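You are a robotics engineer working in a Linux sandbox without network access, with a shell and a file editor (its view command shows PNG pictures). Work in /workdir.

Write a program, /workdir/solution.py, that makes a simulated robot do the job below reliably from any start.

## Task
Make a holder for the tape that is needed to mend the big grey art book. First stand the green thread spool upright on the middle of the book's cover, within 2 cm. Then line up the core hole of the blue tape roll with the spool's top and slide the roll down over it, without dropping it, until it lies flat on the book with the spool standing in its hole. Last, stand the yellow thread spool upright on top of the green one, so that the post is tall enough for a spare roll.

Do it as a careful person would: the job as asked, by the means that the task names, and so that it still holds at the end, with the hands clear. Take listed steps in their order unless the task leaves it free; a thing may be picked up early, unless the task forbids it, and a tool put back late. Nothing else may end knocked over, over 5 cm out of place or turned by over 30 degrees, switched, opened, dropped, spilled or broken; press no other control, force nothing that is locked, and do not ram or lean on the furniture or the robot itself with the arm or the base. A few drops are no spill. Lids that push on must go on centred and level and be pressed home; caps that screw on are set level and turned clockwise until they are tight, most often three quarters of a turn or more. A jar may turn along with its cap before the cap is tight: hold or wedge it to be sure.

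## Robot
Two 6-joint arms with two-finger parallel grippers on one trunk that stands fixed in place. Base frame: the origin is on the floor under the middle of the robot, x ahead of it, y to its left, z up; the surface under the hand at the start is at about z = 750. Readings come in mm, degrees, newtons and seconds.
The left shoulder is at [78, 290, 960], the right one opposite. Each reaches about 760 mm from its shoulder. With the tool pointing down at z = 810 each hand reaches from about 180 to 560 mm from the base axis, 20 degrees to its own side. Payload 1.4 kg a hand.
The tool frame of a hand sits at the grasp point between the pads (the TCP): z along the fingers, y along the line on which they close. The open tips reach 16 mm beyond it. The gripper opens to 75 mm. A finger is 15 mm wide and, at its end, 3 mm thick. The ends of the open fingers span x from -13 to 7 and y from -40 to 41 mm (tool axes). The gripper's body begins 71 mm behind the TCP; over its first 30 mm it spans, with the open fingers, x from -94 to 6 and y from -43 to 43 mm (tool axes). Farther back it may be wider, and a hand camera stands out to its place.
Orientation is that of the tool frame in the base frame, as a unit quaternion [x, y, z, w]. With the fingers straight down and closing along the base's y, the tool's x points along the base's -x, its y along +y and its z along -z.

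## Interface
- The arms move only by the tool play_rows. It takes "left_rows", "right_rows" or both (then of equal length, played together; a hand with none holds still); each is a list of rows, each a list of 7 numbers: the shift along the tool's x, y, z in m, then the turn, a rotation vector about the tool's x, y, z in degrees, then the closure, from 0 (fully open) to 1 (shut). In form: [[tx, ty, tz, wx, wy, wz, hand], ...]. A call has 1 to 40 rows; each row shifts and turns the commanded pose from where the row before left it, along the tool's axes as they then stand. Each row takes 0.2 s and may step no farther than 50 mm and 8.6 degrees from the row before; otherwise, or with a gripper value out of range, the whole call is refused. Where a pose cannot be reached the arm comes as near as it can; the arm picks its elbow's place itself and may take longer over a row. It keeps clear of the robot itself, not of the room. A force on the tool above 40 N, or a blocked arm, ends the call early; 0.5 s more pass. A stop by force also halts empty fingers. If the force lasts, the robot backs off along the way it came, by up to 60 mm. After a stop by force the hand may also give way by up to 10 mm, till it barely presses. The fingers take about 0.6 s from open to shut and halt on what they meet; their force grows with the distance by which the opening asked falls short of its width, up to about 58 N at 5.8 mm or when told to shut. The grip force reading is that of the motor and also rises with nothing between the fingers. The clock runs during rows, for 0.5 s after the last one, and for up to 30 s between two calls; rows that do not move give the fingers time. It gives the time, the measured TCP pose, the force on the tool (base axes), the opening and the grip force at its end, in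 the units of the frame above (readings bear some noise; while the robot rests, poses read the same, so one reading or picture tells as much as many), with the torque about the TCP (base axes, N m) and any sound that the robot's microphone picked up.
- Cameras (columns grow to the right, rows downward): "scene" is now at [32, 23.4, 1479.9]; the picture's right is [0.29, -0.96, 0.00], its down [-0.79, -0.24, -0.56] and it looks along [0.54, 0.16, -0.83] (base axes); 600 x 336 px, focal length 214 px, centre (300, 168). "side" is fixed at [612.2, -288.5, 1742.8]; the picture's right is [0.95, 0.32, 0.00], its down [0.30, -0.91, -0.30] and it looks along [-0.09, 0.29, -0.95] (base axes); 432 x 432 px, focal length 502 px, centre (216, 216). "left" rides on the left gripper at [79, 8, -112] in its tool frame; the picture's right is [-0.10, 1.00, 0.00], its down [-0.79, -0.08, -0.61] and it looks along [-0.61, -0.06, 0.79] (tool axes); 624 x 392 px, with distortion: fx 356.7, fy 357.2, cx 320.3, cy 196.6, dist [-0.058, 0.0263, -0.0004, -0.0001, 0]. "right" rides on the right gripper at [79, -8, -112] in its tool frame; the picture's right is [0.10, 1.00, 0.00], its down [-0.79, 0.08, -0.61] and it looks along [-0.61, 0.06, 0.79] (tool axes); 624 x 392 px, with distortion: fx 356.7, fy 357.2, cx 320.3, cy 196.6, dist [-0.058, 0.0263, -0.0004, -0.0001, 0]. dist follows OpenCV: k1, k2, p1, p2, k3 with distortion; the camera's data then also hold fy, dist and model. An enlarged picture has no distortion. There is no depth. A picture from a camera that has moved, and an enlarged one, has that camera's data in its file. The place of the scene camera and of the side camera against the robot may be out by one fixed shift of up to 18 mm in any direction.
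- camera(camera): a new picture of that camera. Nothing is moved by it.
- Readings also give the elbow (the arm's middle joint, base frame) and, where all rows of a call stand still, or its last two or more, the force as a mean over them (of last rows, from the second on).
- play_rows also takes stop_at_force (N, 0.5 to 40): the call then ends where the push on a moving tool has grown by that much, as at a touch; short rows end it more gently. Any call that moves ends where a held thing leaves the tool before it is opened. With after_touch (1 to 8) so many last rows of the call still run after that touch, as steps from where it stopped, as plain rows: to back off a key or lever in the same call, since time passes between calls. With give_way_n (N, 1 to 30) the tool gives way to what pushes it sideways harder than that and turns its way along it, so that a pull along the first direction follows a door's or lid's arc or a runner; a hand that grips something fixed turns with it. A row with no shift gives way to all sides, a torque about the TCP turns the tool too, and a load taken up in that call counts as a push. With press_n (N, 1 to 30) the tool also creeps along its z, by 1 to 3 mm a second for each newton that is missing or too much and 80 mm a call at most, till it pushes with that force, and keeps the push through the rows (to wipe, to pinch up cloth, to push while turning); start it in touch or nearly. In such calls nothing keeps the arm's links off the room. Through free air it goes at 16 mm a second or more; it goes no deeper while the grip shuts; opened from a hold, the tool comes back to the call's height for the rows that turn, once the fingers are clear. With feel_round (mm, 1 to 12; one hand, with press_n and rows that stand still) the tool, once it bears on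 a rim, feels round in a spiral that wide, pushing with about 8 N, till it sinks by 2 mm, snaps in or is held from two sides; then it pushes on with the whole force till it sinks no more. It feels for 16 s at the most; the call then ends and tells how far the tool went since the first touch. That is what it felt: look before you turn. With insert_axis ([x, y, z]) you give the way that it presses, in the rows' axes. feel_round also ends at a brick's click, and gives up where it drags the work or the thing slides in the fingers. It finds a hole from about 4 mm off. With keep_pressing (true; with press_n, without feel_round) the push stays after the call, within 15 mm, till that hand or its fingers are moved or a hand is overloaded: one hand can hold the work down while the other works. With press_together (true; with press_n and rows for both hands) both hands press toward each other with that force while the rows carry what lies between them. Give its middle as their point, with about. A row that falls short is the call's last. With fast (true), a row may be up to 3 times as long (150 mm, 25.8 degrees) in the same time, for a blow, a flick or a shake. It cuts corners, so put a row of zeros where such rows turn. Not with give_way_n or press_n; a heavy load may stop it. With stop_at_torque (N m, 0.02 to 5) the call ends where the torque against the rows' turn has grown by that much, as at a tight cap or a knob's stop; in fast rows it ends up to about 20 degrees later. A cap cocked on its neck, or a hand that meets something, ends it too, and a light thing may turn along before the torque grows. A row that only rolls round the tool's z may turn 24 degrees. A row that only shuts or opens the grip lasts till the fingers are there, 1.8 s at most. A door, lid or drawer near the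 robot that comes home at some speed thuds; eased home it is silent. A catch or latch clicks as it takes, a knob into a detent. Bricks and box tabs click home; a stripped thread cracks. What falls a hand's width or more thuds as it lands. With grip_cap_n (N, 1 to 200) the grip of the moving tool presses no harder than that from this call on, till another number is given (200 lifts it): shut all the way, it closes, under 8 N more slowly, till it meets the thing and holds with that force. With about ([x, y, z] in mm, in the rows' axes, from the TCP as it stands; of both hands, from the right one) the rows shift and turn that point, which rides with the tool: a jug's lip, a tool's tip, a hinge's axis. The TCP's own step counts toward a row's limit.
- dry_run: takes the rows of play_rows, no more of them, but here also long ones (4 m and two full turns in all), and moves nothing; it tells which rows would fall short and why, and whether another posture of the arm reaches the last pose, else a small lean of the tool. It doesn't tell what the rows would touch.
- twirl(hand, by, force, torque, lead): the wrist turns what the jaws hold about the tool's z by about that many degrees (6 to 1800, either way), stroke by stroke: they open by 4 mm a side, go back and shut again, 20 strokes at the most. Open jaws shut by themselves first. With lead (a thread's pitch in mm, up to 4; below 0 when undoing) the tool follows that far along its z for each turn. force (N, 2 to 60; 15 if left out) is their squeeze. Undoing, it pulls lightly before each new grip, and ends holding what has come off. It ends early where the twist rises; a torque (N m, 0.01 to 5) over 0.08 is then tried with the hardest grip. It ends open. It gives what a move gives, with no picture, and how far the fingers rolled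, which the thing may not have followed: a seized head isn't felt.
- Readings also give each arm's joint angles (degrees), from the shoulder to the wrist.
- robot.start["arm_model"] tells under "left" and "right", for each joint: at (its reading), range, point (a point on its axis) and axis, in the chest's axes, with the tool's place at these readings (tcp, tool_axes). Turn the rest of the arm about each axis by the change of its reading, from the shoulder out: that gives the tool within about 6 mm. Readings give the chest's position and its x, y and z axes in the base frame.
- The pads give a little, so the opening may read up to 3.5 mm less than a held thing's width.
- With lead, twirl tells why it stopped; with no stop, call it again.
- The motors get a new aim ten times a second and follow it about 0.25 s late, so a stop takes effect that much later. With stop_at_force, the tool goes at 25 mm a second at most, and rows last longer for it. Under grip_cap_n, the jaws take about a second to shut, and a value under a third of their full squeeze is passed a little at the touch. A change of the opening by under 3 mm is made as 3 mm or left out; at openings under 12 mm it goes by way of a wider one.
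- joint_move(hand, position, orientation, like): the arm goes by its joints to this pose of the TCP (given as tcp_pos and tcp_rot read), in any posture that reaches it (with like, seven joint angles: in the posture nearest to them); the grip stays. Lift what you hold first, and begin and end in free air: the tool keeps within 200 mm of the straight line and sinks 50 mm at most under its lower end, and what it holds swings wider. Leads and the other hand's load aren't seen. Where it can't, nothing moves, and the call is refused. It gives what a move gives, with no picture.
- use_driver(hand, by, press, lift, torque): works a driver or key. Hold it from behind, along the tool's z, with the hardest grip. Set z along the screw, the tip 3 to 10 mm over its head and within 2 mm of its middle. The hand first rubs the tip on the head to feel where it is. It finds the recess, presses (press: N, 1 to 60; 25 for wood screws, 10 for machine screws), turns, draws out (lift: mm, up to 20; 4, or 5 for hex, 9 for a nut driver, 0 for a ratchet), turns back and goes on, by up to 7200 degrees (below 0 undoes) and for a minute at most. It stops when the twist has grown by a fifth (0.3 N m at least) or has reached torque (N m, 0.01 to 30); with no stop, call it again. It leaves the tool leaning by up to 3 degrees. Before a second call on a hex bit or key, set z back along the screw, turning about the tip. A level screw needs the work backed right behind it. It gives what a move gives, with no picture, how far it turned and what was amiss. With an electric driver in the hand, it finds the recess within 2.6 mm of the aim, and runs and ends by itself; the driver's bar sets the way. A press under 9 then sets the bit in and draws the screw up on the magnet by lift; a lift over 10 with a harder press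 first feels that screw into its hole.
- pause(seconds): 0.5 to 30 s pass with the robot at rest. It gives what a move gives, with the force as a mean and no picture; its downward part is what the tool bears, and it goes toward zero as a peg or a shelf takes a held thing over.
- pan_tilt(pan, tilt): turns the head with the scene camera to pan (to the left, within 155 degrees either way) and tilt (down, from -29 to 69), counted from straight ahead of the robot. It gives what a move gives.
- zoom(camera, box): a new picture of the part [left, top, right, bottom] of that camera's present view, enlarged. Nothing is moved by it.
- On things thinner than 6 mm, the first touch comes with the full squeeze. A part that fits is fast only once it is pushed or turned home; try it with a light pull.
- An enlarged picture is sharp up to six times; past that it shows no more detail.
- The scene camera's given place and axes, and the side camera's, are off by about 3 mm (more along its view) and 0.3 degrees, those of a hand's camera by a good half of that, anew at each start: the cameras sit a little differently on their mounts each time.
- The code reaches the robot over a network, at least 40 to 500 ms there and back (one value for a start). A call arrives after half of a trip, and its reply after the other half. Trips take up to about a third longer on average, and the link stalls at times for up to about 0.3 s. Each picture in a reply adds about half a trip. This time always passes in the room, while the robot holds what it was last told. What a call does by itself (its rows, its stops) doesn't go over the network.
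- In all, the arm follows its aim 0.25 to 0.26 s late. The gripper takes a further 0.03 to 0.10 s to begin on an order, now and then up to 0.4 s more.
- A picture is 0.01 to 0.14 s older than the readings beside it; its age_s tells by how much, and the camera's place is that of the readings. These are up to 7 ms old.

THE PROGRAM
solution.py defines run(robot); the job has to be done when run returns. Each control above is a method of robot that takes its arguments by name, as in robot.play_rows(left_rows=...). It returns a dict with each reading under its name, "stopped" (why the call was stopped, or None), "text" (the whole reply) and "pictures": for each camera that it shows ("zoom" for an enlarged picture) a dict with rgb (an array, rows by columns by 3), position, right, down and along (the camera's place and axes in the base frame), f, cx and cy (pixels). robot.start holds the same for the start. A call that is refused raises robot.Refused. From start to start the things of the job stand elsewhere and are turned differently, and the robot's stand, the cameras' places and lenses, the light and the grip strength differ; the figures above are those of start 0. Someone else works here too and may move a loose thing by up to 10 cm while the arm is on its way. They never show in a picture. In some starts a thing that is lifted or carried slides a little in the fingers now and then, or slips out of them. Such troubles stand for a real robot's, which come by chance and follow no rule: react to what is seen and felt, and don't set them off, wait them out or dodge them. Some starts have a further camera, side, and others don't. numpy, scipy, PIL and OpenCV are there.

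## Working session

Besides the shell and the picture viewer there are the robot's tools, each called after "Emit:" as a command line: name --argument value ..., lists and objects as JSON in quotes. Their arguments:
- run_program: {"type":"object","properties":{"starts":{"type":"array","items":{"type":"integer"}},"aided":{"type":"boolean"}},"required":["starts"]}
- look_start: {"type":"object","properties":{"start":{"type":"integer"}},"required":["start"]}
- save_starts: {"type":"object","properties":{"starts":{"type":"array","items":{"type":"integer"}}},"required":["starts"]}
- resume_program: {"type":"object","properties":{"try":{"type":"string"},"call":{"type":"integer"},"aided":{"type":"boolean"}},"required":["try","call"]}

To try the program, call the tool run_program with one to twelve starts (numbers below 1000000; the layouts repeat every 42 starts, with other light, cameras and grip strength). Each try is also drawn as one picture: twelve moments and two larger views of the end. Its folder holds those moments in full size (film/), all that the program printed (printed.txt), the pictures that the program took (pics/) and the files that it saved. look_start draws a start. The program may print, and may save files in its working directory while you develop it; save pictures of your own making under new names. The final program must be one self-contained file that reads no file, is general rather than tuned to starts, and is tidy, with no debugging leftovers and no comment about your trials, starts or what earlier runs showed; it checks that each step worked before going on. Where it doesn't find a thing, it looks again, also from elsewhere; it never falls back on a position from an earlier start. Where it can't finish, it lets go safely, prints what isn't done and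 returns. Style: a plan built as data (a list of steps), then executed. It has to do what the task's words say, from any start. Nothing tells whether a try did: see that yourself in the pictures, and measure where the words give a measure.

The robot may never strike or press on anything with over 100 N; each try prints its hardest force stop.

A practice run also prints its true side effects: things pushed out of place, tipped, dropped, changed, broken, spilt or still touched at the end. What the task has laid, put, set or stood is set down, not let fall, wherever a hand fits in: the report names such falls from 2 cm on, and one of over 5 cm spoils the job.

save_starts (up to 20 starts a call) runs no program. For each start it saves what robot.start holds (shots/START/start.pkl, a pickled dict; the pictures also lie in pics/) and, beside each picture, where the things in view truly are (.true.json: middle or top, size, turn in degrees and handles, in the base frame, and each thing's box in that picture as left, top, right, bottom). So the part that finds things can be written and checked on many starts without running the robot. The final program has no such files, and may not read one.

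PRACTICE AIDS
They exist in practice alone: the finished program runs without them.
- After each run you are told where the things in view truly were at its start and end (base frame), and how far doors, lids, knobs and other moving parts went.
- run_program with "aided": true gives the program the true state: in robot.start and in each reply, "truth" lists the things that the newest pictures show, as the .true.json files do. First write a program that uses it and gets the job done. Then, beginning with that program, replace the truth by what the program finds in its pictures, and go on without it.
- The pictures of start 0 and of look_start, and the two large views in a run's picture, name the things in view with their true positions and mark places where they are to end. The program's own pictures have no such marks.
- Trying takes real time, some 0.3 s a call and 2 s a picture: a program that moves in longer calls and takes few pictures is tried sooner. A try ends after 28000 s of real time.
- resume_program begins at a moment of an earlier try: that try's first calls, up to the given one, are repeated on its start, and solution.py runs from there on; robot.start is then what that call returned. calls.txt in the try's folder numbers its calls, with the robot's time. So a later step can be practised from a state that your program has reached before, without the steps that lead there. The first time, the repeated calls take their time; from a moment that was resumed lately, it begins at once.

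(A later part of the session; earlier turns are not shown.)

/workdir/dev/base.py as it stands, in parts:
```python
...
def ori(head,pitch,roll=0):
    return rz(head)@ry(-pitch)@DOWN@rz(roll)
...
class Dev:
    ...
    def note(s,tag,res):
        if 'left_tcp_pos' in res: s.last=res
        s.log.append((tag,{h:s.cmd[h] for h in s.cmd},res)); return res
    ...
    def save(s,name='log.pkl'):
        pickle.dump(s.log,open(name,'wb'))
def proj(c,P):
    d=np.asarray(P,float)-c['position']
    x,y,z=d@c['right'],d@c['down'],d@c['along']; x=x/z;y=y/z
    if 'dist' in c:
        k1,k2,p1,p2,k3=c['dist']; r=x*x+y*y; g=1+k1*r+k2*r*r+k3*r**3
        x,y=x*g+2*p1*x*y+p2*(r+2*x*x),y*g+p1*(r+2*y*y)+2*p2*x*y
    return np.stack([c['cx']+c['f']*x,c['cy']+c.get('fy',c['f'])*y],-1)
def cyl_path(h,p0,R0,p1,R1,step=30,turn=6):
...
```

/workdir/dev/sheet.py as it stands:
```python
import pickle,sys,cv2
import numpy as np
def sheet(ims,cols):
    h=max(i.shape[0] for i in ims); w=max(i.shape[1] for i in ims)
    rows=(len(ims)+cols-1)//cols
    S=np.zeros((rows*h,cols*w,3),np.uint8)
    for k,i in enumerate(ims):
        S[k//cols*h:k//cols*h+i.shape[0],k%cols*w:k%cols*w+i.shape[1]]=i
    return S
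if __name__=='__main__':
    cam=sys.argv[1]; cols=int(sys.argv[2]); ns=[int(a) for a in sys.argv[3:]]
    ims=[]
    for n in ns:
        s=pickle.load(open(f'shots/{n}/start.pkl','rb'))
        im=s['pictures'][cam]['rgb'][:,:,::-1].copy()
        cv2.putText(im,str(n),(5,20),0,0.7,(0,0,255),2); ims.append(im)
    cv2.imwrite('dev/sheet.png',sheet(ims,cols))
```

```bash
cd /workdir; cat dev/vis.py; cat dev/lay.py; cat dev/t1.py; cat dev/t2.py
```

```text
import cv2
import numpy as np
from scipy.ndimage import gaussian_filter1d
from scipy.optimize import least_squares
from scipy.spatial.transform import Rotation

UP = np.array([0.0, 0.0, 1.0])
TABLE_Z = 750.0
BOOK_SIZE = np.array([260.0, 300.0, 36.0])
SPOOL_R, SPOOL_H, THREAD_R, FLANGE_H = 17.0, 54.0, 15.6, 5.0
ROLL_R, ROLL_H, CORE_R, HOLE_R = 56.0, 25.0, 41.0, 38.0
CHROMA = {"green": (-0.08, -1.2), "yellow": (0.57, -1.5), "tape": (-0.38, 0.55)}
HEIGHT = {"green": SPOOL_H, "yellow": SPOOL_H, "tape": ROLL_H}
RADIUS = {"green": SPOOL_R, "yellow": SPOOL_R, "tape": ROLL_R}


def unit(v):
    return v / np.maximum(np.linalg.norm(v, axis=-1, keepdims=True), 1e-9)


def angle_between(a, b):
    return np.degrees(np.arccos(np.clip(unit(a) @ unit(b), -1, 1)))


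def chroma(rgb):
    log = np.log(np.maximum(rgb, 0) + 4)
    return np.stack([log[..., 0] - log[..., 1], log[..., 2] - log[..., 1]], -1)


def colour_match(rgb, name):
    """How well colours fit a thing's colour, from 0 to 1."""
    a, b = np.moveaxis(chroma(rgb), -1, 0)
    ramp = lambda v, low, high: np.clip((v - low) / (high - low), 0, 1)
    if name == "tape":
        return ramp(b - a, 0.2, 0.55)
    if name == "green":
        return ramp(-b, 0.5, 0.85) * ramp(-a - 0.3 * b, 0.1, 0.25)
    return ramp(-b, 0.8, 1.1) * ramp(a, 0.25, 0.4) * ramp(-a - 0.55 * b, -0.05, 0.1)


class View:
    """A picture with its camera's geometry."""

    def __init__(self, picture):
        self.rgb = picture["rgb"].astype(np.float32)
        self.origin = np.array(picture["position"], float)
        self.axes = np.array([picture[k] for k in ("right", "down", "along")], float)
        self.focal = np.array([picture["f"], picture.get("fy", picture["f"])], float)
        self.centre = np.array([picture["cx"], picture["cy"]], float) - 0.5
        self.size = np.array(self.rgb.shape[1::-1])
        if "dist" in picture:
            self.rgb = cv2.undistort(self.rgb, self.matrix(), np.array(picture["dist"], float))
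        self.smooth = cv2.GaussianBlur(self.rgb, (0, 0), 0.8)

    def matrix(self):
        return np.array([[self.focal[0], 0, self.centre[0]], [0, self.focal[1], self.centre[1]], [0, 0, 1]])

    def project(self, points):
        local = (np.asarray(points, float) - self.origin) @ self.axes.T
        return self.centre + self.focal * local[..., :2] / np.maximum(local[..., 2:], 1.0)

    def ray(self, pixel):
        return unit(np.append((np.asarray(pixel) - self.centre) / self.focal, 1) @ self.axes)

    def on_plane(self, pixel, z):
        ray = self.ray(pixel)
        return self.origin + ray * (z - self.origin[2]) / min(ray[2], -0.02)

    def shows(self, pixels, border=2):
        return np.all((pixels >= border) & (pixels <= self.size - 1 - border), -1)

    def sample(self, pixels):
        flat = np.clip(pixels, -1e4, 1e4).reshape(-1, pixels.shape[-2], 2).astype(np.float32)
        out = cv2.remap(self.smooth, flat, None, cv2.INTER_LINEAR, borderMode=cv2.BORDER_REPLICATE)
        return out.reshape(pixels.shape[:-1] + (3,))


def outline(name, centre, axis, eye):
    """Visible edges of a spool or the roll, seen from eye.

    Gives points in the thing's own axes, points just beside them on the coloured side, and
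    which of the edges border the colour at all.
    """
    half = HEIGHT[name] / 2
    rise = (eye - centre) @ axis
    distance = max(np.linalg.norm(eye - centre - rise * axis), 1e-3)
    points, beside, coloured = [], [], []

    def arc(r, z, start, stop, count, dr=0.0, dz=0.0, colour=True):
        phi = np.linspace(start, stop, count)
        ring = lambda r, z: np.stack([r * np.cos(phi), r * np.sin(phi), np.full(count, z)], -1)
        points.append(ring(r, z))
        beside.append(ring(r + dr, z + dz))
        coloured.append(np.full(count, colour))

    def flanks(r, low, high, count):
        phi = np.arccos(min(r / distance, 1))
        for side in (phi, -phi):
            line = lambda r: np.stack([np.full(count, r * np.cos(side)), np.full(count, r * np.sin(side)),
                                       np.linspace(low, high, count)], -1)
            points.append(line(r))
            beside.append(line(r - 1))
            coloured.append(np.full(count, True))

    if name == "tape":
        phi = np.arccos(min(ROLL_R / distance, 1))
        arc(ROLL_R, -half, -phi, phi, 30, dz=1)
        flanks(ROLL_R, 3 - half, half - 3, 4)
        if rise > half + 3:
            arc(ROLL_R, half, phi, 2 * np.pi - phi, 30, dr=-1)
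            arc(CORE_R, half, 0, 2 * np.pi, 44, dr=1)
        else:
            arc(ROLL_R, half, -phi, phi, 30, dz=-1)
        arc(ROLL_R, half, -0.9 * phi, 0.9 * phi, 20, dz=-1, colour=False)
    else:
        end = half - FLANGE_H
        phi = 0.8 * np.arccos(min(SPOOL_R / distance, 1))
        hidden = lambda over: np.clip(7 * over / distance, 0, 20) + 2
        flanks(THREAD_R, hidden(-rise - end) - end, end - hidden(rise - end), 16)
        arc(SPOOL_R if rise > end else THREAD_R, end, -0.8 * phi, 0.8 * phi, 14, dz=-1)
        arc(SPOOL_R if rise < -end else THREAD_R, -end, -phi, phi, 14, dz=1)
        for z in (half, -half):
            if rise * z > 0 and abs(rise) > half + 0.1 * distance:
                arc(SPOOL_R, z, 0, 2 * np.pi, 28, dr=-1, colour=False)
    return np.concatenate(points), np.concatenate(beside), np.concatenate(coloured)


def own_axes(centre, axis, eye):
    toward = unit(eye - centre - ((eye - centre) @ axis) * axis)
    return np.array([toward, np.cross(axis, toward), axis])


def edge_normals(view, points, beside, along):
    """Pixels of edge points, and unit vectors across the edge that lead away from beside."""
    pixels = view.project(points)
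    tangent = unit(view.project(points + along) - pixels)
    normal = tangent[:, ::-1] * [1, -1]
    away = np.sum((pixels - view.project(beside)) * normal, -1)
    return pixels, normal * np.where(away < 0, -1, 1)[:, None]


def find_edges(view, pixels, normal, reach, name=None, coloured=None):
    """Offset along each normal to the best edge within reach, and that edge's strength."""
    steps = np.arange(-reach - 3, reach + 3.01, 0.5)
    line = pixels[:, None] + steps[:, None] * normal[:, None]
    across = normal[:, None, ::-1] * [1, -1]
    profile = sum(view.sample(line + k * across) for k in (-1.5, 0, 1.5)) / 3
    strength = np.linalg.norm(np.gradient(profile, axis=1), axis=-1) / (profile.mean(-1) + 60)
    if name:
        match = gaussian_filter1d(colour_match(profile, name), 1, axis=1)
        gate = np.clip(np.roll(match, 5, 1) - 0.8 * np.roll(match, -5, 1), 0, 1)
        gated = np.sqrt(strength * 0.1) * gate
        strength = np.where(coloured[:, None], gated, strength)
    score = strength * view.shows(line) * (np.abs(steps) <= reach) * np.exp(-0.5 * (steps / reach) ** 2)
    best = np.clip(score.argmax(1), 1, len(steps) - 2)
    rows = np.arange(len(best))
    before, peak, after = (strength[rows, best + k] for k in (-1, 0, 1))
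    shift = np.clip(0.5 * (before - after) / np.minimum(before - 2 * peak + after, -1e-9), -1, 1)
    return steps[best] + 0.5 * shift, peak * (score[rows, best] > 0)


def fit_thing(view, name, centre, axis, axis_slack, height=None):
    """Fits a spool or the roll to a picture's edges, starting from a rough pose.

    Gives its middle, its axis and the share of its visible outline that was found.
    """
    centre, prior = np.array(centre, float), unit(np.array(axis, float))
    sideways = own_axes(centre, prior, view.origin)[:2]
    state = np.append(centre, [0.0, 0.0])
    axis_of = lambda s: unit(prior + s[3:] @ sideways)
    scale = view.focal[0] / np.linalg.norm(centre - view.origin)
    share = 0.0
    for millimetres in (9, 6, 4, 2.5, 1.5, 1):
        reach = max(millimetres * scale, 2)
        centre, axis = state[:3], axis_of(state)
        local, beside, coloured = outline(name, centre, axis, view.origin)
        frame = own_axes(centre, axis, view.origin)
        on_flank = np.abs(np.abs(local[:, 2]) - HEIGHT[name] / 2 + FLANGE_H * (name != "tape")) > 1e-6
        on_flank &= np.abs(local[:, 2]) < HEIGHT[name] / 2 - 1e-6
        along = np.where(on_flank[:, None], UP, unit(np.cross(UP, local)))
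        pixels, normal = edge_normals(view, centre + local @ frame, centre + beside @ frame, along @ frame)
        offset, strength = find_edges(view, pixels, normal, reach, name, coloured)
        found = (strength > 0.012) & view.shows(pixels) & (coloured | (millimetres < 5))
        if found.sum() < 12:
            return centre, axis, 0.0
        target = pixels + offset[:, None] * normal
        weight = np.where(coloured, 1.0, 0.7)

        def misses(s):
            moved = view.project(s[:3] + local @ own_axes(s[:3], axis_of(s), view.origin))
            return np.sum((moved - target) * normal, -1)

        def residuals(s):
            miss = misses(s)[found]
            soft = max(0.2 * reach, 0.5)
            robust = np.sign(miss) * soft * np.sqrt(np.log1p((miss / soft) ** 2)) * weight[found]
            priors = np.append(s[3:] / np.radians(axis_slack), 0 if height is None else (s[2] - height) / 1.0)
            return np.append(robust, priors * max(1.5, 0.5 * reach))

        state = least_squares(residuals, state, x_scale=[1, 1, 1, 0.02, 0.02], max_nfev=12).x
        seen = coloured & view.shows(pixels)
        share = np.sum(found & seen & (np.abs(misses(state)) < max(1.2, 0.7 * scale))) / max(seen.sum(), 0.7 * coloured.sum())
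    return state[:3], axis_of(state), share


def colour_probes(name):
    """Points in a thing's own axes that should show its colour, and points that should not."""
    def rings(radii, heights, degrees):
        phi = np.radians(degrees)
        return [(r * np.cos(p), r * np.sin(p), z) for r in radii for z in heights for p in phi]

    if name == "tape":
        near, around = np.linspace(-70, 70, 7), np.arange(0, 360, 24)
        inside = rings((44, 53), [12.5], around) + rings([56], (-9, 0), near)
        outside = rings([36], [12.5], around) + rings([63], [12.5], np.arange(95, 270, 21))
        outside += rings([58], [-17], near)
    else:
        inside = rings([THREAD_R], (-18, -6, 6, 16), (-58, -25, 0, 25, 58))
        outside = rings((20, 23), (-15, 0, 15), (-85, 85)) + rings([SPOOL_R], (-26, 26), (-40, -15, 15, 40))
        outside += rings([6], [27], (0, 120, 240))
    return np.array(inside), np.array(outside)


def search_thing(view, name, centres, axes, keep=4):
    """Of the given places and axes, the few distinct ones where the picture best shows the thing."""
    match = colour_match(view.smooth, name)

    def read(points):
        pixels = view.project(points)
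        column, row = np.moveaxis(np.clip(np.rint(pixels), 0, view.size - 1).astype(int), -1, 0)
        return match[row, column] * view.shows(pixels, 0)

    inside, outside = colour_probes(name)
    scores, poses = [], []
    for axis in axes:
        offset = view.origin - centres
        toward = unit(offset - (offset @ axis)[:, None] * axis)
        frames = np.stack([toward, np.cross(axis, toward), np.broadcast_to(axis, toward.shape)], 1)
        likely = read(centres[:, None] + inside[::6] @ frames).mean(1) > 0.3
        places, frames = centres[likely], frames[likely]
        scores.append(read(places[:, None] + inside @ frames).mean(1) - read(places[:, None] + outside @ frames).mean(1))
        poses.append(np.hstack([places, frames[:, 2]]))
    scores, poses = np.concatenate(scores), np.concatenate(poses)
    best = []
    while len(best) < keep and len(scores) and scores.max() > 0.3:
        pose = poses[scores.argmax()]
        best.append((pose[:3], pose[3:], scores.max()))
        apart = np.linalg.norm(np.cross(poses[:, :3] - pose[:3], unit(pose[:3] - view.origin)), axis=1) > 14
        apart |= np.abs(poses[:, 3:] @ pose[3:]) < 0.7
        scores, poses = scores[apart], poses[apart]
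    return best


def grid(centre, across, up, step=4.0):
    """Places around centre, within across sideways and up in height."""
    side = np.arange(-(across // step), across // step + 1) * step
    height = np.arange(-(up // step), up // step + 1) * step
    return centre + np.stack(np.meshgrid(side, side, height), -1).reshape(-1, 3)
import pickle,json,glob,os
import numpy as np
def layout(n):
    th={}
    for f in glob.glob(f'/workdir/shots/{n}/pics/*.true.json'):
        for t in json.load(open(f))['things']:
            th[(t['name'],tuple(t['centre']))]=t
    L={'spools':[]}
    for k in sorted(th):
        t=th[k]
        if t['name']=='art book': L['book']=t
        elif t['name']=='masking tape': L['tape']=t
        elif t['name']=='thread spool': L['spools'].append(t)
    return L
if __name__=='__main__':
  for n in range(42):
    L=layout(n)
    def r(t): 
        c=t['centre']; return '%4d/%4d'%(np.hypot(c[0]-60,c[1]-300),np.hypot(c[0]-60,c[1]+300))
    print('%2d'%n,'book',r(L['book']),'tape',r(L['tape']),'spools',[r(t) for t in L['spools']])
import sys; sys.path.insert(0,'/workdir/dev')
from base import *
from sheet import sheet
import vis; from vis import *
import time
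np.set_printoptions(precision=1,suppress=True,linewidth=200)
def draw(v,name,c,ax,im=None):
    im=v.rgb[:,:,::-1].astype(np.uint8).copy() if im is None else im
    l,b,col=outline(name,c,ax,v.origin)
    for (x,y),k in zip(v.project(c+l@own_axes(c,ax,v.origin)),col): cv2.circle(im,(int(x*4),int(y*4)),3,(0,0,255) if k else (255,0,255),-1,shift=2)
    return im
def cases(runs,tags):
  for run in runs:
    k=0
    for tag,cmd,r in pickle.load(open(f'/workdir/runs/{run}/log.pkl','rb')):
      if 'right_tcp_pos' in r: last=r
      if tag in tags and r['pictures']: yield run,tag,cmd,r,last
RUNS=['007_start%d'%n for n in(1,6,9,16,18,36)]
if __name__=='__main__':
  ims=[]
  for run,tag,cmd,r,last in cases(RUNS,('spoolfar','spoolnear','ringfar','ringnear')):
    v=View(r['pictures']['right']); p=np.array(last['right_tcp_pos'])
    T=[np.array(t['centre'],float) for t in r['truth'] if t['name']==('thread spool' if tag[0]=='s' else 'masking tape')]
    t=min(T,key=lambda c:np.linalg.norm(c-p)); t[2]=777 if tag[0]=='s' else 762.5
    best=None;t0=time.time()
    for name in (('green','yellow') if tag[0]=='s' else ('tape',)):
      for cen,area,px in blobs(v,name,150):
        d=np.linalg.norm(cen-v.project(t))
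        if best is None or d<best[0]: best=(d,name,cen)
    _,name,cen=best
    c0=v.origin+v.ray(cen)*np.linalg.norm(t-v.origin)
    c,ax,share=fit_thing(v,name,c0,UP,5)
    E=Rot.align_vectors([UP],[ax])[0]
    a=np.degrees(np.arctan2(p[1]+300,p[0]-60)); L=rz(-a)
    print(run[4:],'%9s'%tag,'%6s'%name,'share %.2f'%share,'raw',L@(c-t),'E',L@E.as_rotvec(degrees=True),'dp',L@(t-(p+E.apply(c-p))),'q',ik('right',*cmd['right'])[0][:4].round(),'%.2f'%(time.time()-t0))
    u=v.project(c).astype(int); im=draw(v,name,c,ax); im=cv2.getRectSubPix(im,(260,180),(float(u[0]),float(max(u[1],90)))); ims.append(im)
  cv2.imwrite('/workdir/dev/sheet.png',sheet(ims,6))
from t1 import *
res={}
def resid(v,name,c,ax):
    l,b,col=outline(name,c,ax,v.origin); fr=own_axes(c,ax,v.origin)
    fl=(np.abs(np.abs(l[:,2])-HEIGHT[name]/2+vis.FLANGE_H*(name!='tape'))>1e-6)&(np.abs(l[:,2])<HEIGHT[name]/2-1e-6)
    al=np.where(fl[:,None],UP,unit(np.cross(UP,l)))
    px,n=edge_normals(v,c+l@fr,c+b@fr,al@fr); off,st=find_edges(v,px,n,2.5,name,col)
    sc=v.focal[0]/np.linalg.norm(c-v.origin)
    for i in np.nonzero(st>0.012)[0]:
        key=(name,'flank' if fl[i] else 'r%.0f z%.0f %s'%(np.hypot(*l[i,:2]),l[i,2],'near' if l[i,0]>.6*np.hypot(*l[i,:2]) else 'far' if l[i,0]<-.6*np.hypot(*l[i,:2]) else 'side'))
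        res.setdefault(key,[]).append(off[i]/sc)
for run,tag,cmd,r,last in cases(RUNS,('spoolfar','spoolnear','ringfar','ringnear')):
    v=View(r['pictures']['right']); p=np.array(last['right_tcp_pos'])
    T=[np.array(t['centre'],float) for t in r['truth'] if t['name']==('thread spool' if tag[0]=='s' else 'masking tape')]
    t=min(T,key=lambda c:np.linalg.norm((c-p)[:2]-unit((p-J1['right'])[:2])*40)); t[2]=777 if tag[0]=='s' else 762.5
    best=[];t0=time.time()
    for name in (('green','yellow') if tag[0]=='s' else ('tape',)):
      for c0,a0,sc in search_thing(v,name,grid(t,40,20),[UP],2):
        c,ax,share=fit_thing(v,name,c0,a0,5); best.append((share,name,c,ax,sc))
    share,name,c,ax,sc=max(best,key=lambda b:b[0]); resid(v,name,c,ax)
    E=Rot.align_vectors([UP],[ax])[0]
    a=np.degrees(np.arctan2(p[1]+300,p[0]-60)); L=rz(-a)
    if len(sys.argv)>1: print(run[4:],'%9s'%tag,'%6s'%name,'%.2f %.2f'%(sc,share),'E',(L@E.as_rotvec(degrees=True))[:2],'dp',L@(t-(p+E.apply(c-p))),'%.2f'%(time.time()-t0))
    elif share<.85: print(run,tag,share)
for k in sorted(res): print(k,len(res[k]),'%.2f +- %.2f'%(np.median(res[k]),np.std(res[k])))
```

View /workdir/start0/pics/000_scene.png

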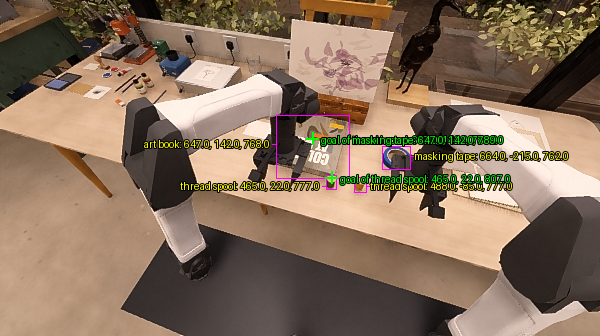

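```bash
cd /workdir; cat dev/exp4.py; cat dev/cs.py; cat dev/reach.py; python3 dev/lay.py; cat shots/0/pics/*scene*.true.json | head -60; ls runs runs/007_start1 runs/007_start1/pics; nproc
```

```text
def run(robot):
  d=Dev(robot); h='right'
  np.set_printoptions(suppress=True,linewidth=200,formatter={'float':lambda v:'%5.2f'%v})
  def pr(tag):
    r=d.last; qc=ik(h,*d.cmd[h])[0]; qm=ik(h,*d.pose(h))[0]
    tau=jac(h,qm)@np.r_[r.get(h+'_mean force',r[h+'_force']),r[h+'_ft_torque']]
    print('%6s'%tag,'c',(qc-q0)[:4],'m',(qm-q0)[:4],'e',(qc-qm)[:4],'tau',tau[:4],'xyz',d.pose(h)[0]-d.cmd[h][0])
  try:
    swing(d,h,[640,-300,930],ori(0,40),quiet=True)
    swing(d,h,[670,-300,890],ori(0,40),quiet=True)
    q0=ik(h,*d.cmd[h])[0]; print(q0); pr('0')
    for k in range(2): d.note('p',robot.pause(seconds=1)); pr('pause')
    d.note('z',robot.play_rows(right_rows=[[0]*7]*5)); pr('zeros')
    for j,st in ((1,0.4),(2,0.6),(0,0.2)):
        q=q0.copy()
        for s in [1]*5+[-1]*10+[1]*5:
            q[j]+=s*st
            d.note('j',robot.play_rows(right_rows=d.rows(h,*fk(h,q),n=1))); pr('j%d%+d'%(j,s))
  finally:
    d.save()
import sys,cv2,os
sys.path.insert(0,'/workdir/dev')
from sheet import sheet
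cols=int(sys.argv[1]); sc=float(sys.argv[2]); ims=[]
for f in sys.argv[3:]:
    im=cv2.imread(f); im=cv2.resize(im,None,fx=sc,fy=sc,interpolation=cv2.INTER_AREA if sc<1 else cv2.INTER_CUBIC)
    cv2.putText(im,os.path.basename(f)[:-4],(5,18),0,0.55,(0,0,255),2); ims.append(im)
cv2.imwrite('/workdir/dev/sheet.png',sheet(ims,cols))
import sys; sys.path.insert(0,'/workdir/dev')
from base import *
def body(w):
    P=[]
    for s in (1,-1):
        P+=[(7,s*(w/2+23),-60),(-85,s*(w/2+23),-60),(6,s*43,-71),(-94,s*43,-71),(6,s*43,-101),(-94,s*43,-101),(-30,s*(w/2+11),-20),(7,s*(w/2+11),-20)]
    a=np.array([-.61,0,.79]);dn=np.array([-.79,0,-.61]);c=np.array([85.7,0,-120.7])
    for i in(1,-1):
        for j in(1,-1):
            for k in(1,-1): P.append(c+11*i*a+11*j*dn+[0,19*k,0])
    return np.array(P,float)
B=body(32)
for tau in (0,10,15,20,25,30,35,40):
    best=(0,)
    for side in (1,-1):
      for phi in range(0,125,5):
        for th in range(-20,70,3):
            R=rz(side*phi)@rx(side*-tau)@ry(-th)@DOWN
            y=R[:,1]*side*-1   # toward ring centre
            if y[2]<-1e-6: R=rz(side*phi)@rx(side*tau)@ry(-th)@DOWN; y=-side*R[:,1]
            tips=np.array([(x,s*19,16) for x in(7,-3) for s in(1,-1)])@R.T
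            z=753-tips[:,2].min()+(4 if tau==0 else 0)
            if z+(B@R.T)[:,2].min()<765: continue
            yh=y*[1,1,0];yh/=np.linalg.norm(yh)
            off=(R@[-2,0,6])*[1,1,0]+46*yh
            lo,hi=400,800
            for _ in range(9):
                m=(lo+hi)/2
                q,d=ik('right',np.array([60+m,-300,z])-off,R)
                if d<511: lo=m
                else: hi=m
            if abs(q[5])<112 and abs(q[3])<84 and abs(q[4])<84 and lo>best[0]: best=(round(lo),side,phi,th,q.round())
    print(tau,best)
 0 book  607/ 734 tape  793/ 609 spools [' 491/ 517', ' 575/ 478']
 1 book  610/ 712 tape  829/ 690 spools [' 707/ 444', ' 648/ 500']
 2 book  602/ 714 tape  836/ 691 spools [' 629/ 447', ' 797/ 583']
 3 book  610/ 776 tape  790/ 691 spools [' 522/ 537', ' 595/ 492']
 4 book  545/ 715 tape  799/ 681 spools [' 581/ 440', ' 570/ 537']
 5 book  591/ 742 tape  781/ 678 spools [' 650/ 546', ' 708/ 523']
 6 book  594/ 650 tape  810/ 519 spools [' 621/ 345', ' 695/ 535']
 7 book  572/ 691 tape  867/ 670 spools [' 664/ 475', ' 768/ 531']
 8 book  572/ 636 tape  832/ 633 spools [' 606/ 432', ' 745/ 440']
 9 book  677/ 655 tape  948/ 726 spools [' 800/ 403', ' 608/ 445']
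10 book  315/ 636 tape  676/ 634 spools [' 593/ 330', ' 525/ 579']
11 book  609/ 707 tape  846/ 639 spools [' 659/ 422', ' 614/ 469']
12 book  616/ 759 tape  728/ 658 spools [' 664/ 443', ' 611/ 524']
13 book  664/ 719 tape  906/ 718 spools [' 621/ 452', ' 797/ 581']
14 book  643/ 818 tape  746/ 658 spools [' 500/ 534', ' 705/ 528']
15 book  555/ 705 tape  768/ 680 spools [' 775/ 521', ' 650/ 584']
16 book  667/ 605 tape  911/ 664 spools [' 666/ 338', ' 773/ 399']
17 book  674/ 779 tape  829/ 652 spools [' 663/ 520', ' 705/ 646']
18 book  602/ 586 tape  780/ 416 spools [' 509/ 290', ' 540/ 359']
19 book  626/ 722 tape  803/ 622 spools [' 674/ 458', ' 704/ 608']
20 book  615/ 720 tape  878/ 670 spools [' 637/ 391', ' 550/ 488']
21 book  582/ 745 tape  843/ 693 spools [' 599/ 472', ' 718/ 699']
22 book  464/ 765 tape  743/ 769 spools [' 448/ 570', ' 591/ 450']
23 book  655/ 738 tape  879/ 706 spools [' 580/ 469', ' 748/ 494']
24 book  530/ 755 tape  723/ 602 spools [' 588/ 517', ' 656/ 665']
25 book  609/ 727 tape  890/ 700 spools [' 737/ 543', ' 773/ 661']
26 book  671/ 807 tape  802/ 698 spools [' 643/ 417', ' 491/ 563']
27 book  572/ 727 tape  791/ 670 spools [' 636/ 453', ' 599/ 495']
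28 book  617/ 695 tape  837/ 676 spools [' 643/ 480', ' 818/ 535']
29 book  506/ 751 tape  694/ 623 spools [' 568/ 450', ' 536/ 537']
30 book  593/ 767 tape  761/ 617 spools [' 691/ 426', ' 594/ 508']
31 book  544/ 718 tape  801/ 722 spools [' 603/ 531', ' 766/ 593']
32 book  609/ 669 tape  892/ 697 spools [' 637/ 420', ' 626/ 488']
33 book  479/ 768 tape  702/ 749 spools [' 515/ 540', ' 640/ 565']
34 book  616/ 678 tape  840/ 707 spools [' 703/ 519', ' 833/ 577']
35 book  688/ 666 tape  927/ 733 spools [' 636/ 386', ' 806/ 485']
36 book  482/ 481 tape  766/ 728 spools [' 672/ 482', ' 780/ 566']
37 book  666/ 589 tape  713/ 409 spools [' 508/ 302', ' 430/ 379']
38 book  456/ 747 tape  691/ 648 spools [' 553/ 471', ' 660/ 517']
39 book  650/ 678 tape  918/ 762 spools [' 647/ 446', ' 773/ 471']
40 book  582/ 833 tape  664/ 657 spools [' 435/ 585', ' 579/ 468']
41 book  617/ 705 tape  816/ 586 spools [' 657/ 397', ' 621/ 489']
{"time_s": 0.0, "things": [{"name": "thread spool", "centre": [465.0, 22.0, 777.0], "size": [34.0, 34.0, 54.0], "yaw": -91.0, "tilt": 0, "foot_top_z": [750.0, 804.0], "box": [326, 175, 336, 189]}, {"name": "art book", "centre": [647.0, 142.0, 768.0], "size": [260.0, 300.0, 36.0], "yaw": 89.0, "tilt": 0, "foot_top_z": [750.0, 786.0], "box": [276, 115, 349, 178]}, {"name": "masking tape", "centre": [664.0, -215.0, 762.0], "size": [112.0, 112.0, 25.0], "yaw": -40.0, "tilt": 0, "foot_top_z": [750.0, 775.0], "box": [382, 146, 410, 169]}, {"name": "thread spool", "centre": [488.0, -85.0, 777.0], "size": [34.0, 34.0, 54.0], "yaw": 61.0, "tilt": 0, "foot_top_z": [750.0, 804.0], "box": [354, 177, 366, 192]}]}runs:
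004_start0
005_start0
006_start0
007_start1
007_start16
007_start18
007_start36
007_start6
007_start9
008_start1

runs/007_start1:
calls.txt
film
film.png
log.pkl
pics
printed.txt
solution.py

runs/007_start1/pics:
000_left.json
000_left.png
000_right.json
000_right.png
000_scene.json
000_scene.png
000_side.json
000_side.png
005_scene.json
005_scene.png
006_zoom.json
006_zoom.png
007_zoom.json
007_zoom.png
008_zoom.json
008_zoom.png
012_right.json
012_right.png
019_right.json
019_right.png
024_right.json
024_right.png
031_right.json
031_right.png
035_right.json
035_right.png
042_right.json
042_right.png
047_left.json
047_left.png
050_left.json
050_left.png
053_left.json
053_left.png
055_left.json
055_left.png
057_left.json
057_left.png
064_left.json
064_left.png
2
```

```bash
cd /workdir; cat > dev/exp5.py <<'EOF'
def run(robot):
  d=Dev(robot)
  try:
    rows={}
    for h,s in (('left',1),('right',-1)):
        rows[h]=[]
        for pi,Ri in cyl_path(h,*d.cmd[h],np.array([200,520*s,1000.]),ori(50*s,10)): rows[h]+=d.rows(h,pi,Ri,n=1)
    n=max(map(len,rows.values()))
    for h in rows: rows[h]+=[[0]*7]*(n-len(rows[h]))
    d.note('park',robot.play_rows(left_rows=rows['left'],right_rows=rows['right']))
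    d.note('pt',robot.pan_tilt(pan=0,tilt=52))
    r=d.note('scene',robot.camera(camera='scene'))
    c=r['pictures']['scene']; u=proj(c,[560,0,760])
    def zoom(tag,u,k):
        w,hh=300/k,168/k
        d.note(tag,robot.zoom(camera='scene',box=[float(u[0]-w),float(u[1]-hh),float(u[0]+w),float(u[1]+hh)]))
    zoom('wide',u,2.0)
    for t in r['truth']:
        if t['name']=='art book': zoom('book',proj(c,t['centre']),3.2)
        elif t['name'] in('thread spool','masking tape'): zoom(t['name'],proj(c,t['centre']),6)
  finally:
    d.save()
EOF
cat dev/base.py dev/exp5.py > solution.py
```

```text
(no output)
```

Emit:
run_program --starts '[42,43,44,45,46,47,48,49,50,51,52,53]' --aided true

```text
start 42: the program ran to its end; ended at 10 s after 8 calls; force stops 0; side effects: none; picture: runs/009_start42/film.png
truly, at the start (base frame, mm): thread spool middle [465.0, 22.0, 777.0], turned -91.0 degrees; art book middle [647.0, 142.0, 768.0], turned 89.0 degrees; masking tape middle [664.0, -215.0, 762.0], turned -40.0 degrees; thread spool middle [488.0, -85.0, 777.0], turned 61.0 degrees
truly, at the end (base frame, mm): thread spool middle [465.0, 22.0, 777.0], turned -91.0 degrees; art book middle [647.0, 142.0, 768.0], turned 89.0 degrees; masking tape middle [664.0, -215.0, 762.0], turned -40.0 degrees; thread spool middle [488.0, -85.0, 777.0], turned 61.0 degrees

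start 43: the program ran to its end; ended at 10 s after 8 calls; force stops 0; side effects: none; picture: runs/009_start43/film.png
truly, at the start (base frame, mm): thread spool middle [535.0, -141.0, 777.0], turned 179.0 degrees; art book middle [641.0, 113.0, 768.0], turned 11.0 degrees; masking tape middle [739.0, -177.0, 762.0], turned -123.0 degrees; thread spool middle [502.0, -252.0, 777.0], turned 148.0 degrees
truly, at the end (base frame, mm): thread spool middle [535.0, -141.0, 777.0], turned 179.0 degrees; art book middle [641.0, 113.0, 768.0], turned 11.0 degrees; masking tape middle [739.0, -177.0, 762.0], turned -123.0 degrees; thread spool middle [502.0, -252.0, 777.0], turned 148.0 degrees

start 44: the program ran to its end; ended at 8 s after 8 calls; force stops 0; side effects: none; picture: runs/009_start44/film.png
truly, at the start (base frame, mm): thread spool middle [486.0, -164.0, 777.0], turned -5.0 degrees; art book middle [636.0, 123.0, 768.0], turned -98.0 degrees; masking tape middle [742.0, -184.0, 762.0], turned 175.0 degrees; thread spool middle [641.0, -247.0, 777.0], turned -141.0 degrees
truly, at the end (base frame, mm): thread spool middle [486.0, -164.0, 777.0], turned -5.0 degrees; art book middle [636.0, 123.0, 768.0], turned -98.0 degrees; masking tape middle [742.0, -184.0, 762.0], turned 175.0 degrees; thread spool middle [641.0, -247.0, 777.0], turned -141.0 degrees

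start 45: the program ran to its end; ended at 8 s after 8 calls; force stops 0; side effects: none; picture: runs/009_start45/film.png
truly, at the start (base frame, mm): thread spool middle [497.0, 13.0, 777.0], turned -31.0 degrees; art book middle [661.0, 191.0, 768.0], turned 92.0 degrees; masking tape middle [728.0, -123.0, 762.0], turned 33.0 degrees; thread spool middle [507.0, -93.0, 777.0], turned 72.0 degrees
truly, at the end (base frame, mm): thread spool middle [497.0, 13.0, 777.0], turned -31.0 degrees; art book middle [661.0, 191.0, 768.0], turned 92.0 degrees; masking tape middle [728.0, -123.0, 762.0], turned 33.0 degrees; thread spool middle [507.0, -93.0, 777.0], turned 72.0 degrees

start 46: the program ran to its end; ended at 7 s after 8 calls; force stops 0; side effects: none; picture: runs/009_start46/film.png
truly, at the start (base frame, mm): thread spool middle [525.0, -31.0, 777.0], turned -56.0 degrees; art book middle [592.0, 178.0, 768.0], turned 5.0 degrees; masking tape middle [724.0, -145.0, 762.0], turned 71.0 degrees; thread spool middle [462.0, -120.0, 777.0], turned -73.0 degrees
truly, at the end (base frame, mm): thread spool middle [525.0, -31.0, 777.0], turned -56.0 degrees; art book middle [592.0, 178.0, 768.0], turned 5.0 degrees; masking tape middle [724.0, -145.0, 762.0], turned 71.0 degrees; thread spool middle [462.0, -120.0, 777.0], turned -73.0 degrees

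start 47: the program ran to its end; ended at 11 s after 8 calls; force stops 0; side effects: none; picture: runs/009_start47/film.png
truly, at the start (base frame, mm): thread spool middle [570.0, -104.0, 777.0], turned 9.0 degrees; art book middle [637.0, 168.0, 768.0], turned 175.0 degrees; masking tape middle [716.0, -125.0, 762.0], turned -116.0 degrees; thread spool middle [572.0, -190.0, 777.0], turned 147.0 degrees
truly, at the end (base frame, mm): thread spool middle [570.0, -104.0, 777.0], turned 9.0 degrees; art book middle [637.0, 168.0, 768.0], turned 175.0 degrees; masking tape middle [716.0, -125.0, 762.0], turned -116.0 degrees; thread spool middle [572.0, -190.0, 777.0], turned 147.0 degrees

start 48: the program ran to its end; ended at 10 s after 8 calls; force stops 0; side effects: none; picture: runs/009_start48/film.png
truly, at the start (base frame, mm): thread spool middle [578.0, -164.0, 777.0], turned -111.0 degrees; art book middle [603.0, 59.0, 768.0], turned -173.0 degrees; masking tape middle [579.0, -323.0, 762.0], turned 66.0 degrees; thread spool middle [397.0, -222.0, 777.0], turned -81.0 degrees
truly, at the end (base frame, mm): thread spool middle [578.0, -164.0, 777.0], turned -111.0 degrees; art book middle [603.0, 59.0, 768.0], turned -173.0 degrees; masking tape middle [579.0, -323.0, 762.0], turned 66.0 degrees; thread spool middle [397.0, -222.0, 777.0], turned -81.0 degrees

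start 49: the program ran to its end; ended at 11 s after 8 calls; force stops 0; side effects: none; picture: runs/009_start49/film.png
truly, at the start (base frame, mm): thread spool middle [520.0, -179.0, 777.0], turned 166.0 degrees; art book middle [605.0, 125.0, 768.0], turned -176.0 degrees; masking tape middle [729.0, -252.0, 762.0], turned 29.0 degrees; thread spool middle [590.0, -257.0, 777.0], turned -151.0 degrees
truly, at the end (base frame, mm): thread spool middle [520.0, -179.0, 777.0], turned 166.0 degrees; art book middle [605.0, 125.0, 768.0], turned -176.0 degrees; masking tape middle [729.0, -252.0, 762.0], turned 29.0 degrees; thread spool middle [590.0, -257.0, 777.0], turned -151.0 degrees

start 50: the program ran to its end; ended at 9 s after 8 calls; force stops 0; side effects: none; picture: runs/009_start50/film.png
truly, at the start (base frame, mm): thread spool middle [466.0, -150.0, 777.0], turned 65.0 degrees; art book middle [582.0, 64.0, 768.0], turned 8.0 degrees; masking tape middle [691.0, -243.0, 762.0], turned -98.0 degrees; thread spool middle [500.0, -302.0, 777.0], turned -133.0 degrees
truly, at the end (base frame, mm): thread spool middle [466.0, -150.0, 777.0], turned 65.0 degrees; art book middle [582.0, 64.0, 768.0], turned 8.0 degrees; masking tape middle [691.0, -243.0, 762.0], turned -98.0 degrees; thread spool middle [500.0, -302.0, 777.0], turned -133.0 degrees

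start 51: the program ran to its end; ended at 12 s after 8 calls; force stops 0; side effects: none; picture: runs/009_start51/film.png
truly, at the start (base frame, mm): thread spool middle [477.0, -143.0, 777.0], turned -81.0 degrees; art book middle [655.0, -25.0, 768.0], turned -176.0 degrees; masking tape middle [786.0, -311.0, 762.0], turned -46.0 degrees; thread spool middle [451.0, -398.0, 777.0], turned -121.0 degrees
truly, at the end (base frame, mm): thread spool middle [477.0, -143.0, 777.0], turned -81.0 degrees; art book middle [655.0, -25.0, 768.0], turned -176.0 degrees; masking tape middle [786.0, -311.0, 762.0], turned -46.0 degrees; thread spool middle [451.0, -398.0, 777.0], turned -121.0 degrees

start 52: the program ran to its end; ended at 9 s after 8 calls; force stops 0; side effects: none; picture: runs/009_start52/film.png
truly, at the start (base frame, mm): thread spool middle [522.0, 49.0, 777.0], turned -17.0 degrees; art book middle [372.0, 255.0, 768.0], turned -4.0 degrees; masking tape middle [641.0, -46.0, 762.0], turned -115.0 degrees; thread spool middle [376.0, -202.0, 777.0], turned -133.0 degrees; blank watercolour board middle [565.0, 455.0, 751.0], turned -90.0 degrees; watercolour pan middle [670.0, 425.0, 758.0], turned 180.0 degrees
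truly, at the end (base frame, mm): thread spool middle [522.0, 49.0, 777.0], turned -17.0 degrees; art book middle [372.0, 255.0, 768.0], turned -4.0 degrees; masking tape middle [641.0, -46.0, 762.0], turned -115.0 degrees; thread spool middle [376.0, -202.0, 777.0], turned -133.0 degrees; blank watercolour board middle [565.0, 455.0, 751.0], turned -90.0 degrees

start 53: the program ran to its end; ended at 8 s after 8 calls; force stops 0; side effects: none; picture: runs/009_start53/film.png
truly, at the start (base frame, mm): thread spool middle [498.0, -131.0, 777.0], turned -18.0 degrees; art book middle [638.0, 108.0, 768.0], turned -176.0 degrees; masking tape middle [698.0, -256.0, 762.0], turned 116.0 degrees; thread spool middle [474.0, -214.0, 777.0], turned -68.0 degrees
truly, at the end (base frame, mm): thread spool middle [498.0, -131.0, 777.0], turned -18.0 degrees; art book middle [638.0, 108.0, 768.0], turned -176.0 degrees; masking tape middle [698.0, -256.0, 762.0], turned 116.0 degrees; thread spool middle [474.0, -214.0, 777.0], turned -68.0 degrees
```

Emit:
run_program --starts '[54,55,56,57,58,59,60,61,62,63,64,65]' --aided true

```text
start 54: the program ran to its end; ended at 10 s after 8 calls; force stops 0; side effects: none; picture: runs/010_start54/film.png
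truly, at the start (base frame, mm): thread spool middle [537.0, -82.0, 777.0], turned 88.0 degrees; art book middle [661.0, 164.0, 768.0], turned 10.0 degrees; masking tape middle [681.0, -81.0, 762.0], turned -97.0 degrees; thread spool middle [493.0, -204.0, 777.0], turned -11.0 degrees
truly, at the end (base frame, mm): thread spool middle [537.0, -82.0, 777.0], turned 88.0 degrees; art book middle [661.0, 164.0, 768.0], turned 10.0 degrees; masking tape middle [681.0, -81.0, 762.0], turned -97.0 degrees; thread spool middle [493.0, -204.0, 777.0], turned -11.0 degrees

start 55: the program ran to its end; ended at 9 s after 8 calls; force stops 0; side effects: none; picture: runs/010_start55/film.png
truly, at the start (base frame, mm): thread spool middle [487.0, -151.0, 777.0], turned -9.0 degrees; art book middle [681.0, 64.0, 768.0], turned 174.0 degrees; masking tape middle [777.0, -254.0, 762.0], turned 10.0 degrees; thread spool middle [639.0, -249.0, 777.0], turned 166.0 degrees
truly, at the end (base frame, mm): thread spool middle [487.0, -151.0, 777.0], turned -9.0 degrees; art book middle [681.0, 64.0, 768.0], turned 174.0 degrees; masking tape middle [777.0, -254.0, 762.0], turned 10.0 degrees; thread spool middle [639.0, -249.0, 777.0], turned 166.0 degrees

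start 56: the program ran to its end; ended at 8 s after 8 calls; force stops 0; side effects: none; picture: runs/010_start56/film.png
truly, at the start (base frame, mm): thread spool middle [481.0, 30.0, 777.0], turned 95.0 degrees; art book middle [698.0, 213.0, 768.0], turned 82.0 degrees; masking tape middle [688.0, -103.0, 762.0], turned -165.0 degrees; thread spool middle [575.0, -182.0, 777.0], turned 79.0 degrees
truly, at the end (base frame, mm): thread spool middle [481.0, 30.0, 777.0], turned 95.0 degrees; art book middle [698.0, 213.0, 768.0], turned 82.0 degrees; masking tape middle [688.0, -103.0, 762.0], turned -165.0 degrees; thread spool middle [575.0, -182.0, 777.0], turned 79.0 degrees

start 57: the program ran to its end; ended at 11 s after 8 calls; force stops 0; side effects: none; picture: runs/010_start57/film.png
truly, at the start (base frame, mm): thread spool middle [597.0, -68.0, 777.0], turned -68.0 degrees; art book middle [597.0, 158.0, 768.0], turned -9.0 degrees; masking tape middle [712.0, -106.0, 762.0], turned -110.0 degrees; thread spool middle [581.0, -275.0, 777.0], turned -112.0 degrees
truly, at the end (base frame, mm): thread spool middle [597.0, -68.0, 777.0], turned -68.0 degrees; art book middle [597.0, 158.0, 768.0], turned -9.0 degrees; masking tape middle [712.0, -106.0, 762.0], turned -110.0 degrees; thread spool middle [581.0, -275.0, 777.0], turned -112.0 degrees

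start 58: the program ran to its end; ended at 9 s after 8 calls; force stops 0; side effects: none; picture: runs/010_start58/film.png
truly, at the start (base frame, mm): thread spool middle [398.0, -274.0, 777.0], turned -162.0 degrees; art book middle [618.0, -66.0, 768.0], turned 84.0 degrees; masking tape middle [724.0, -325.0, 762.0], turned -115.0 degrees; thread spool middle [454.0, -366.0, 777.0], turned 127.0 degrees
truly, at the end (base frame, mm): thread spool middle [398.0, -274.0, 777.0], turned -162.0 degrees; art book middle [618.0, -66.0, 768.0], turned 84.0 degrees; masking tape middle [724.0, -325.0, 762.0], turned -115.0 degrees; thread spool middle [454.0, -366.0, 777.0], turned 127.0 degrees

start 59: the program ran to its end; ended at 8 s after 8 calls; force stops 0; side effects: none; picture: runs/010_start59/film.png
truly, at the start (base frame, mm): thread spool middle [663.0, -67.0, 777.0], turned -107.0 degrees; art book middle [712.0, 128.0, 768.0], turned -177.0 degrees; masking tape middle [707.0, -219.0, 762.0], turned -146.0 degrees; thread spool middle [556.0, -141.0, 777.0], turned 161.0 degrees
truly, at the end (base frame, mm): thread spool middle [663.0, -67.0, 777.0], turned -107.0 degrees; art book middle [712.0, 128.0, 768.0], turned -177.0 degrees; masking tape middle [707.0, -219.0, 762.0], turned -146.0 degrees; thread spool middle [556.0, -141.0, 777.0], turned 161.0 degrees

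start 60: the program ran to its end; ended at 11 s after 8 calls; force stops 0; side effects: none; picture: runs/010_start60/film.png
truly, at the start (base frame, mm): thread spool middle [380.0, -136.0, 777.0], turned 74.0 degrees; art book middle [573.0, -16.0, 768.0], turned 50.0 degrees; masking tape middle [472.0, -363.0, 762.0], turned -50.0 degrees; thread spool middle [306.0, -146.0, 777.0], turned -170.0 degrees
truly, at the end (base frame, mm): thread spool middle [380.0, -136.0, 777.0], turned 74.0 degrees; art book middle [573.0, -16.0, 768.0], turned 50.0 degrees; masking tape middle [472.0, -363.0, 762.0], turned -50.0 degrees; thread spool middle [306.0, -146.0, 777.0], turned -170.0 degrees; drawing folder middle [279.0, -718.0, 766.0], turned 137.0 degrees; sketchbook middle [124.0, -746.0, 761.0], turned 137.0 degrees; sketchbook middle [141.0, -750.0, 755.0], turned 132.0 degrees

start 61: the program ran to its end; ended at 8 s after 8 calls; force stops 0; side effects: none; picture: runs/010_start61/film.png
truly, at the start (base frame, mm): thread spool middle [636.0, -105.0, 777.0], turned 7.0 degrees; art book middle [656.0, 108.0, 768.0], turned -70.0 degrees; masking tape middle [677.0, -215.0, 762.0], turned 68.0 degrees; thread spool middle [508.0, -204.0, 777.0], turned 115.0 degrees
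truly, at the end (base frame, mm): thread spool middle [636.0, -105.0, 777.0], turned 7.0 degrees; art book middle [656.0, 108.0, 768.0], turned -70.0 degrees; masking tape middle [677.0, -215.0, 762.0], turned 68.0 degrees; thread spool middle [508.0, -204.0, 777.0], turned 115.0 degrees

start 62: the program ran to its end; ended at 10 s after 8 calls; force stops 0; side effects: none; picture: runs/010_start62/film.png
truly, at the start (base frame, mm): thread spool middle [482.0, -53.0, 777.0], turned -93.0 degrees; art book middle [648.0, 117.0, 768.0], turned 89.0 degrees; masking tape middle [730.0, -268.0, 762.0], turned -21.0 degrees; thread spool middle [441.0, -211.0, 777.0], turned -34.0 degrees
truly, at the end (base frame, mm): thread spool middle [482.0, -53.0, 777.0], turned -93.0 degrees; art book middle [648.0, 117.0, 768.0], turned 89.0 degrees; masking tape middle [730.0, -268.0, 762.0], turned -21.0 degrees; thread spool middle [441.0, -211.0, 777.0], turned -34.0 degrees

start 63: the program ran to its end; ended at 8 s after 8 calls; force stops 0; side effects: none; picture: runs/010_start63/film.png
truly, at the start (base frame, mm): thread spool middle [702.0, -23.0, 777.0], turned 158.0 degrees; art book middle [630.0, 181.0, 768.0], turned 0.0 degrees; masking tape middle [745.0, -192.0, 762.0], turned -150.0 degrees; thread spool middle [494.0, -114.0, 777.0], turned -92.0 degrees
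truly, at the end (base frame, mm): thread spool middle [702.0, -23.0, 777.0], turned 158.0 degrees; art book middle [630.0, 181.0, 768.0], turned 0.0 degrees; masking tape middle [745.0, -192.0, 762.0], turned -150.0 degrees; thread spool middle [494.0, -114.0, 777.0], turned -92.0 degrees

start 64: the program ran to its end; ended at 9 s after 8 calls; force stops 0; side effects: none; picture: runs/010_start64/film.png
truly, at the start (base frame, mm): thread spool middle [463.0, 104.0, 777.0], turned 30.0 degrees; art book middle [524.0, 309.0, 768.0], turned -90.0 degrees; masking tape middle [754.0, 33.0, 762.0], turned -173.0 degrees; thread spool middle [474.0, -122.0, 777.0], turned -154.0 degrees
truly, at the end (base frame, mm): thread spool middle [463.0, 104.0, 777.0], turned 30.0 degrees; art book middle [524.0, 309.0, 768.0], turned -90.0 degrees; masking tape middle [754.0, 33.0, 762.0], turned -173.0 degrees; thread spool middle [474.0, -122.0, 777.0], turned -154.0 degrees

start 65: the program ran to its end; ended at 8 s after 8 calls; force stops 0; side effects: none; picture: runs/010_start65/film.png
truly, at the start (base frame, mm): thread spool middle [483.0, -97.0, 777.0], turned 88.0 degrees; art book middle [683.0, 96.0, 768.0], turned 98.0 degrees; masking tape middle [763.0, -229.0, 762.0], turned 21.0 degrees; thread spool middle [553.0, -263.0, 777.0], turned 59.0 degrees
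truly, at the end (base frame, mm): thread spool middle [483.0, -97.0, 777.0], turned 88.0 degrees; art book middle [683.0, 96.0, 768.0], turned 98.0 degrees; masking tape middle [763.0, -229.0, 762.0], turned 21.0 degrees; thread spool middle [553.0, -263.0, 777.0], turned 59.0 degrees
```

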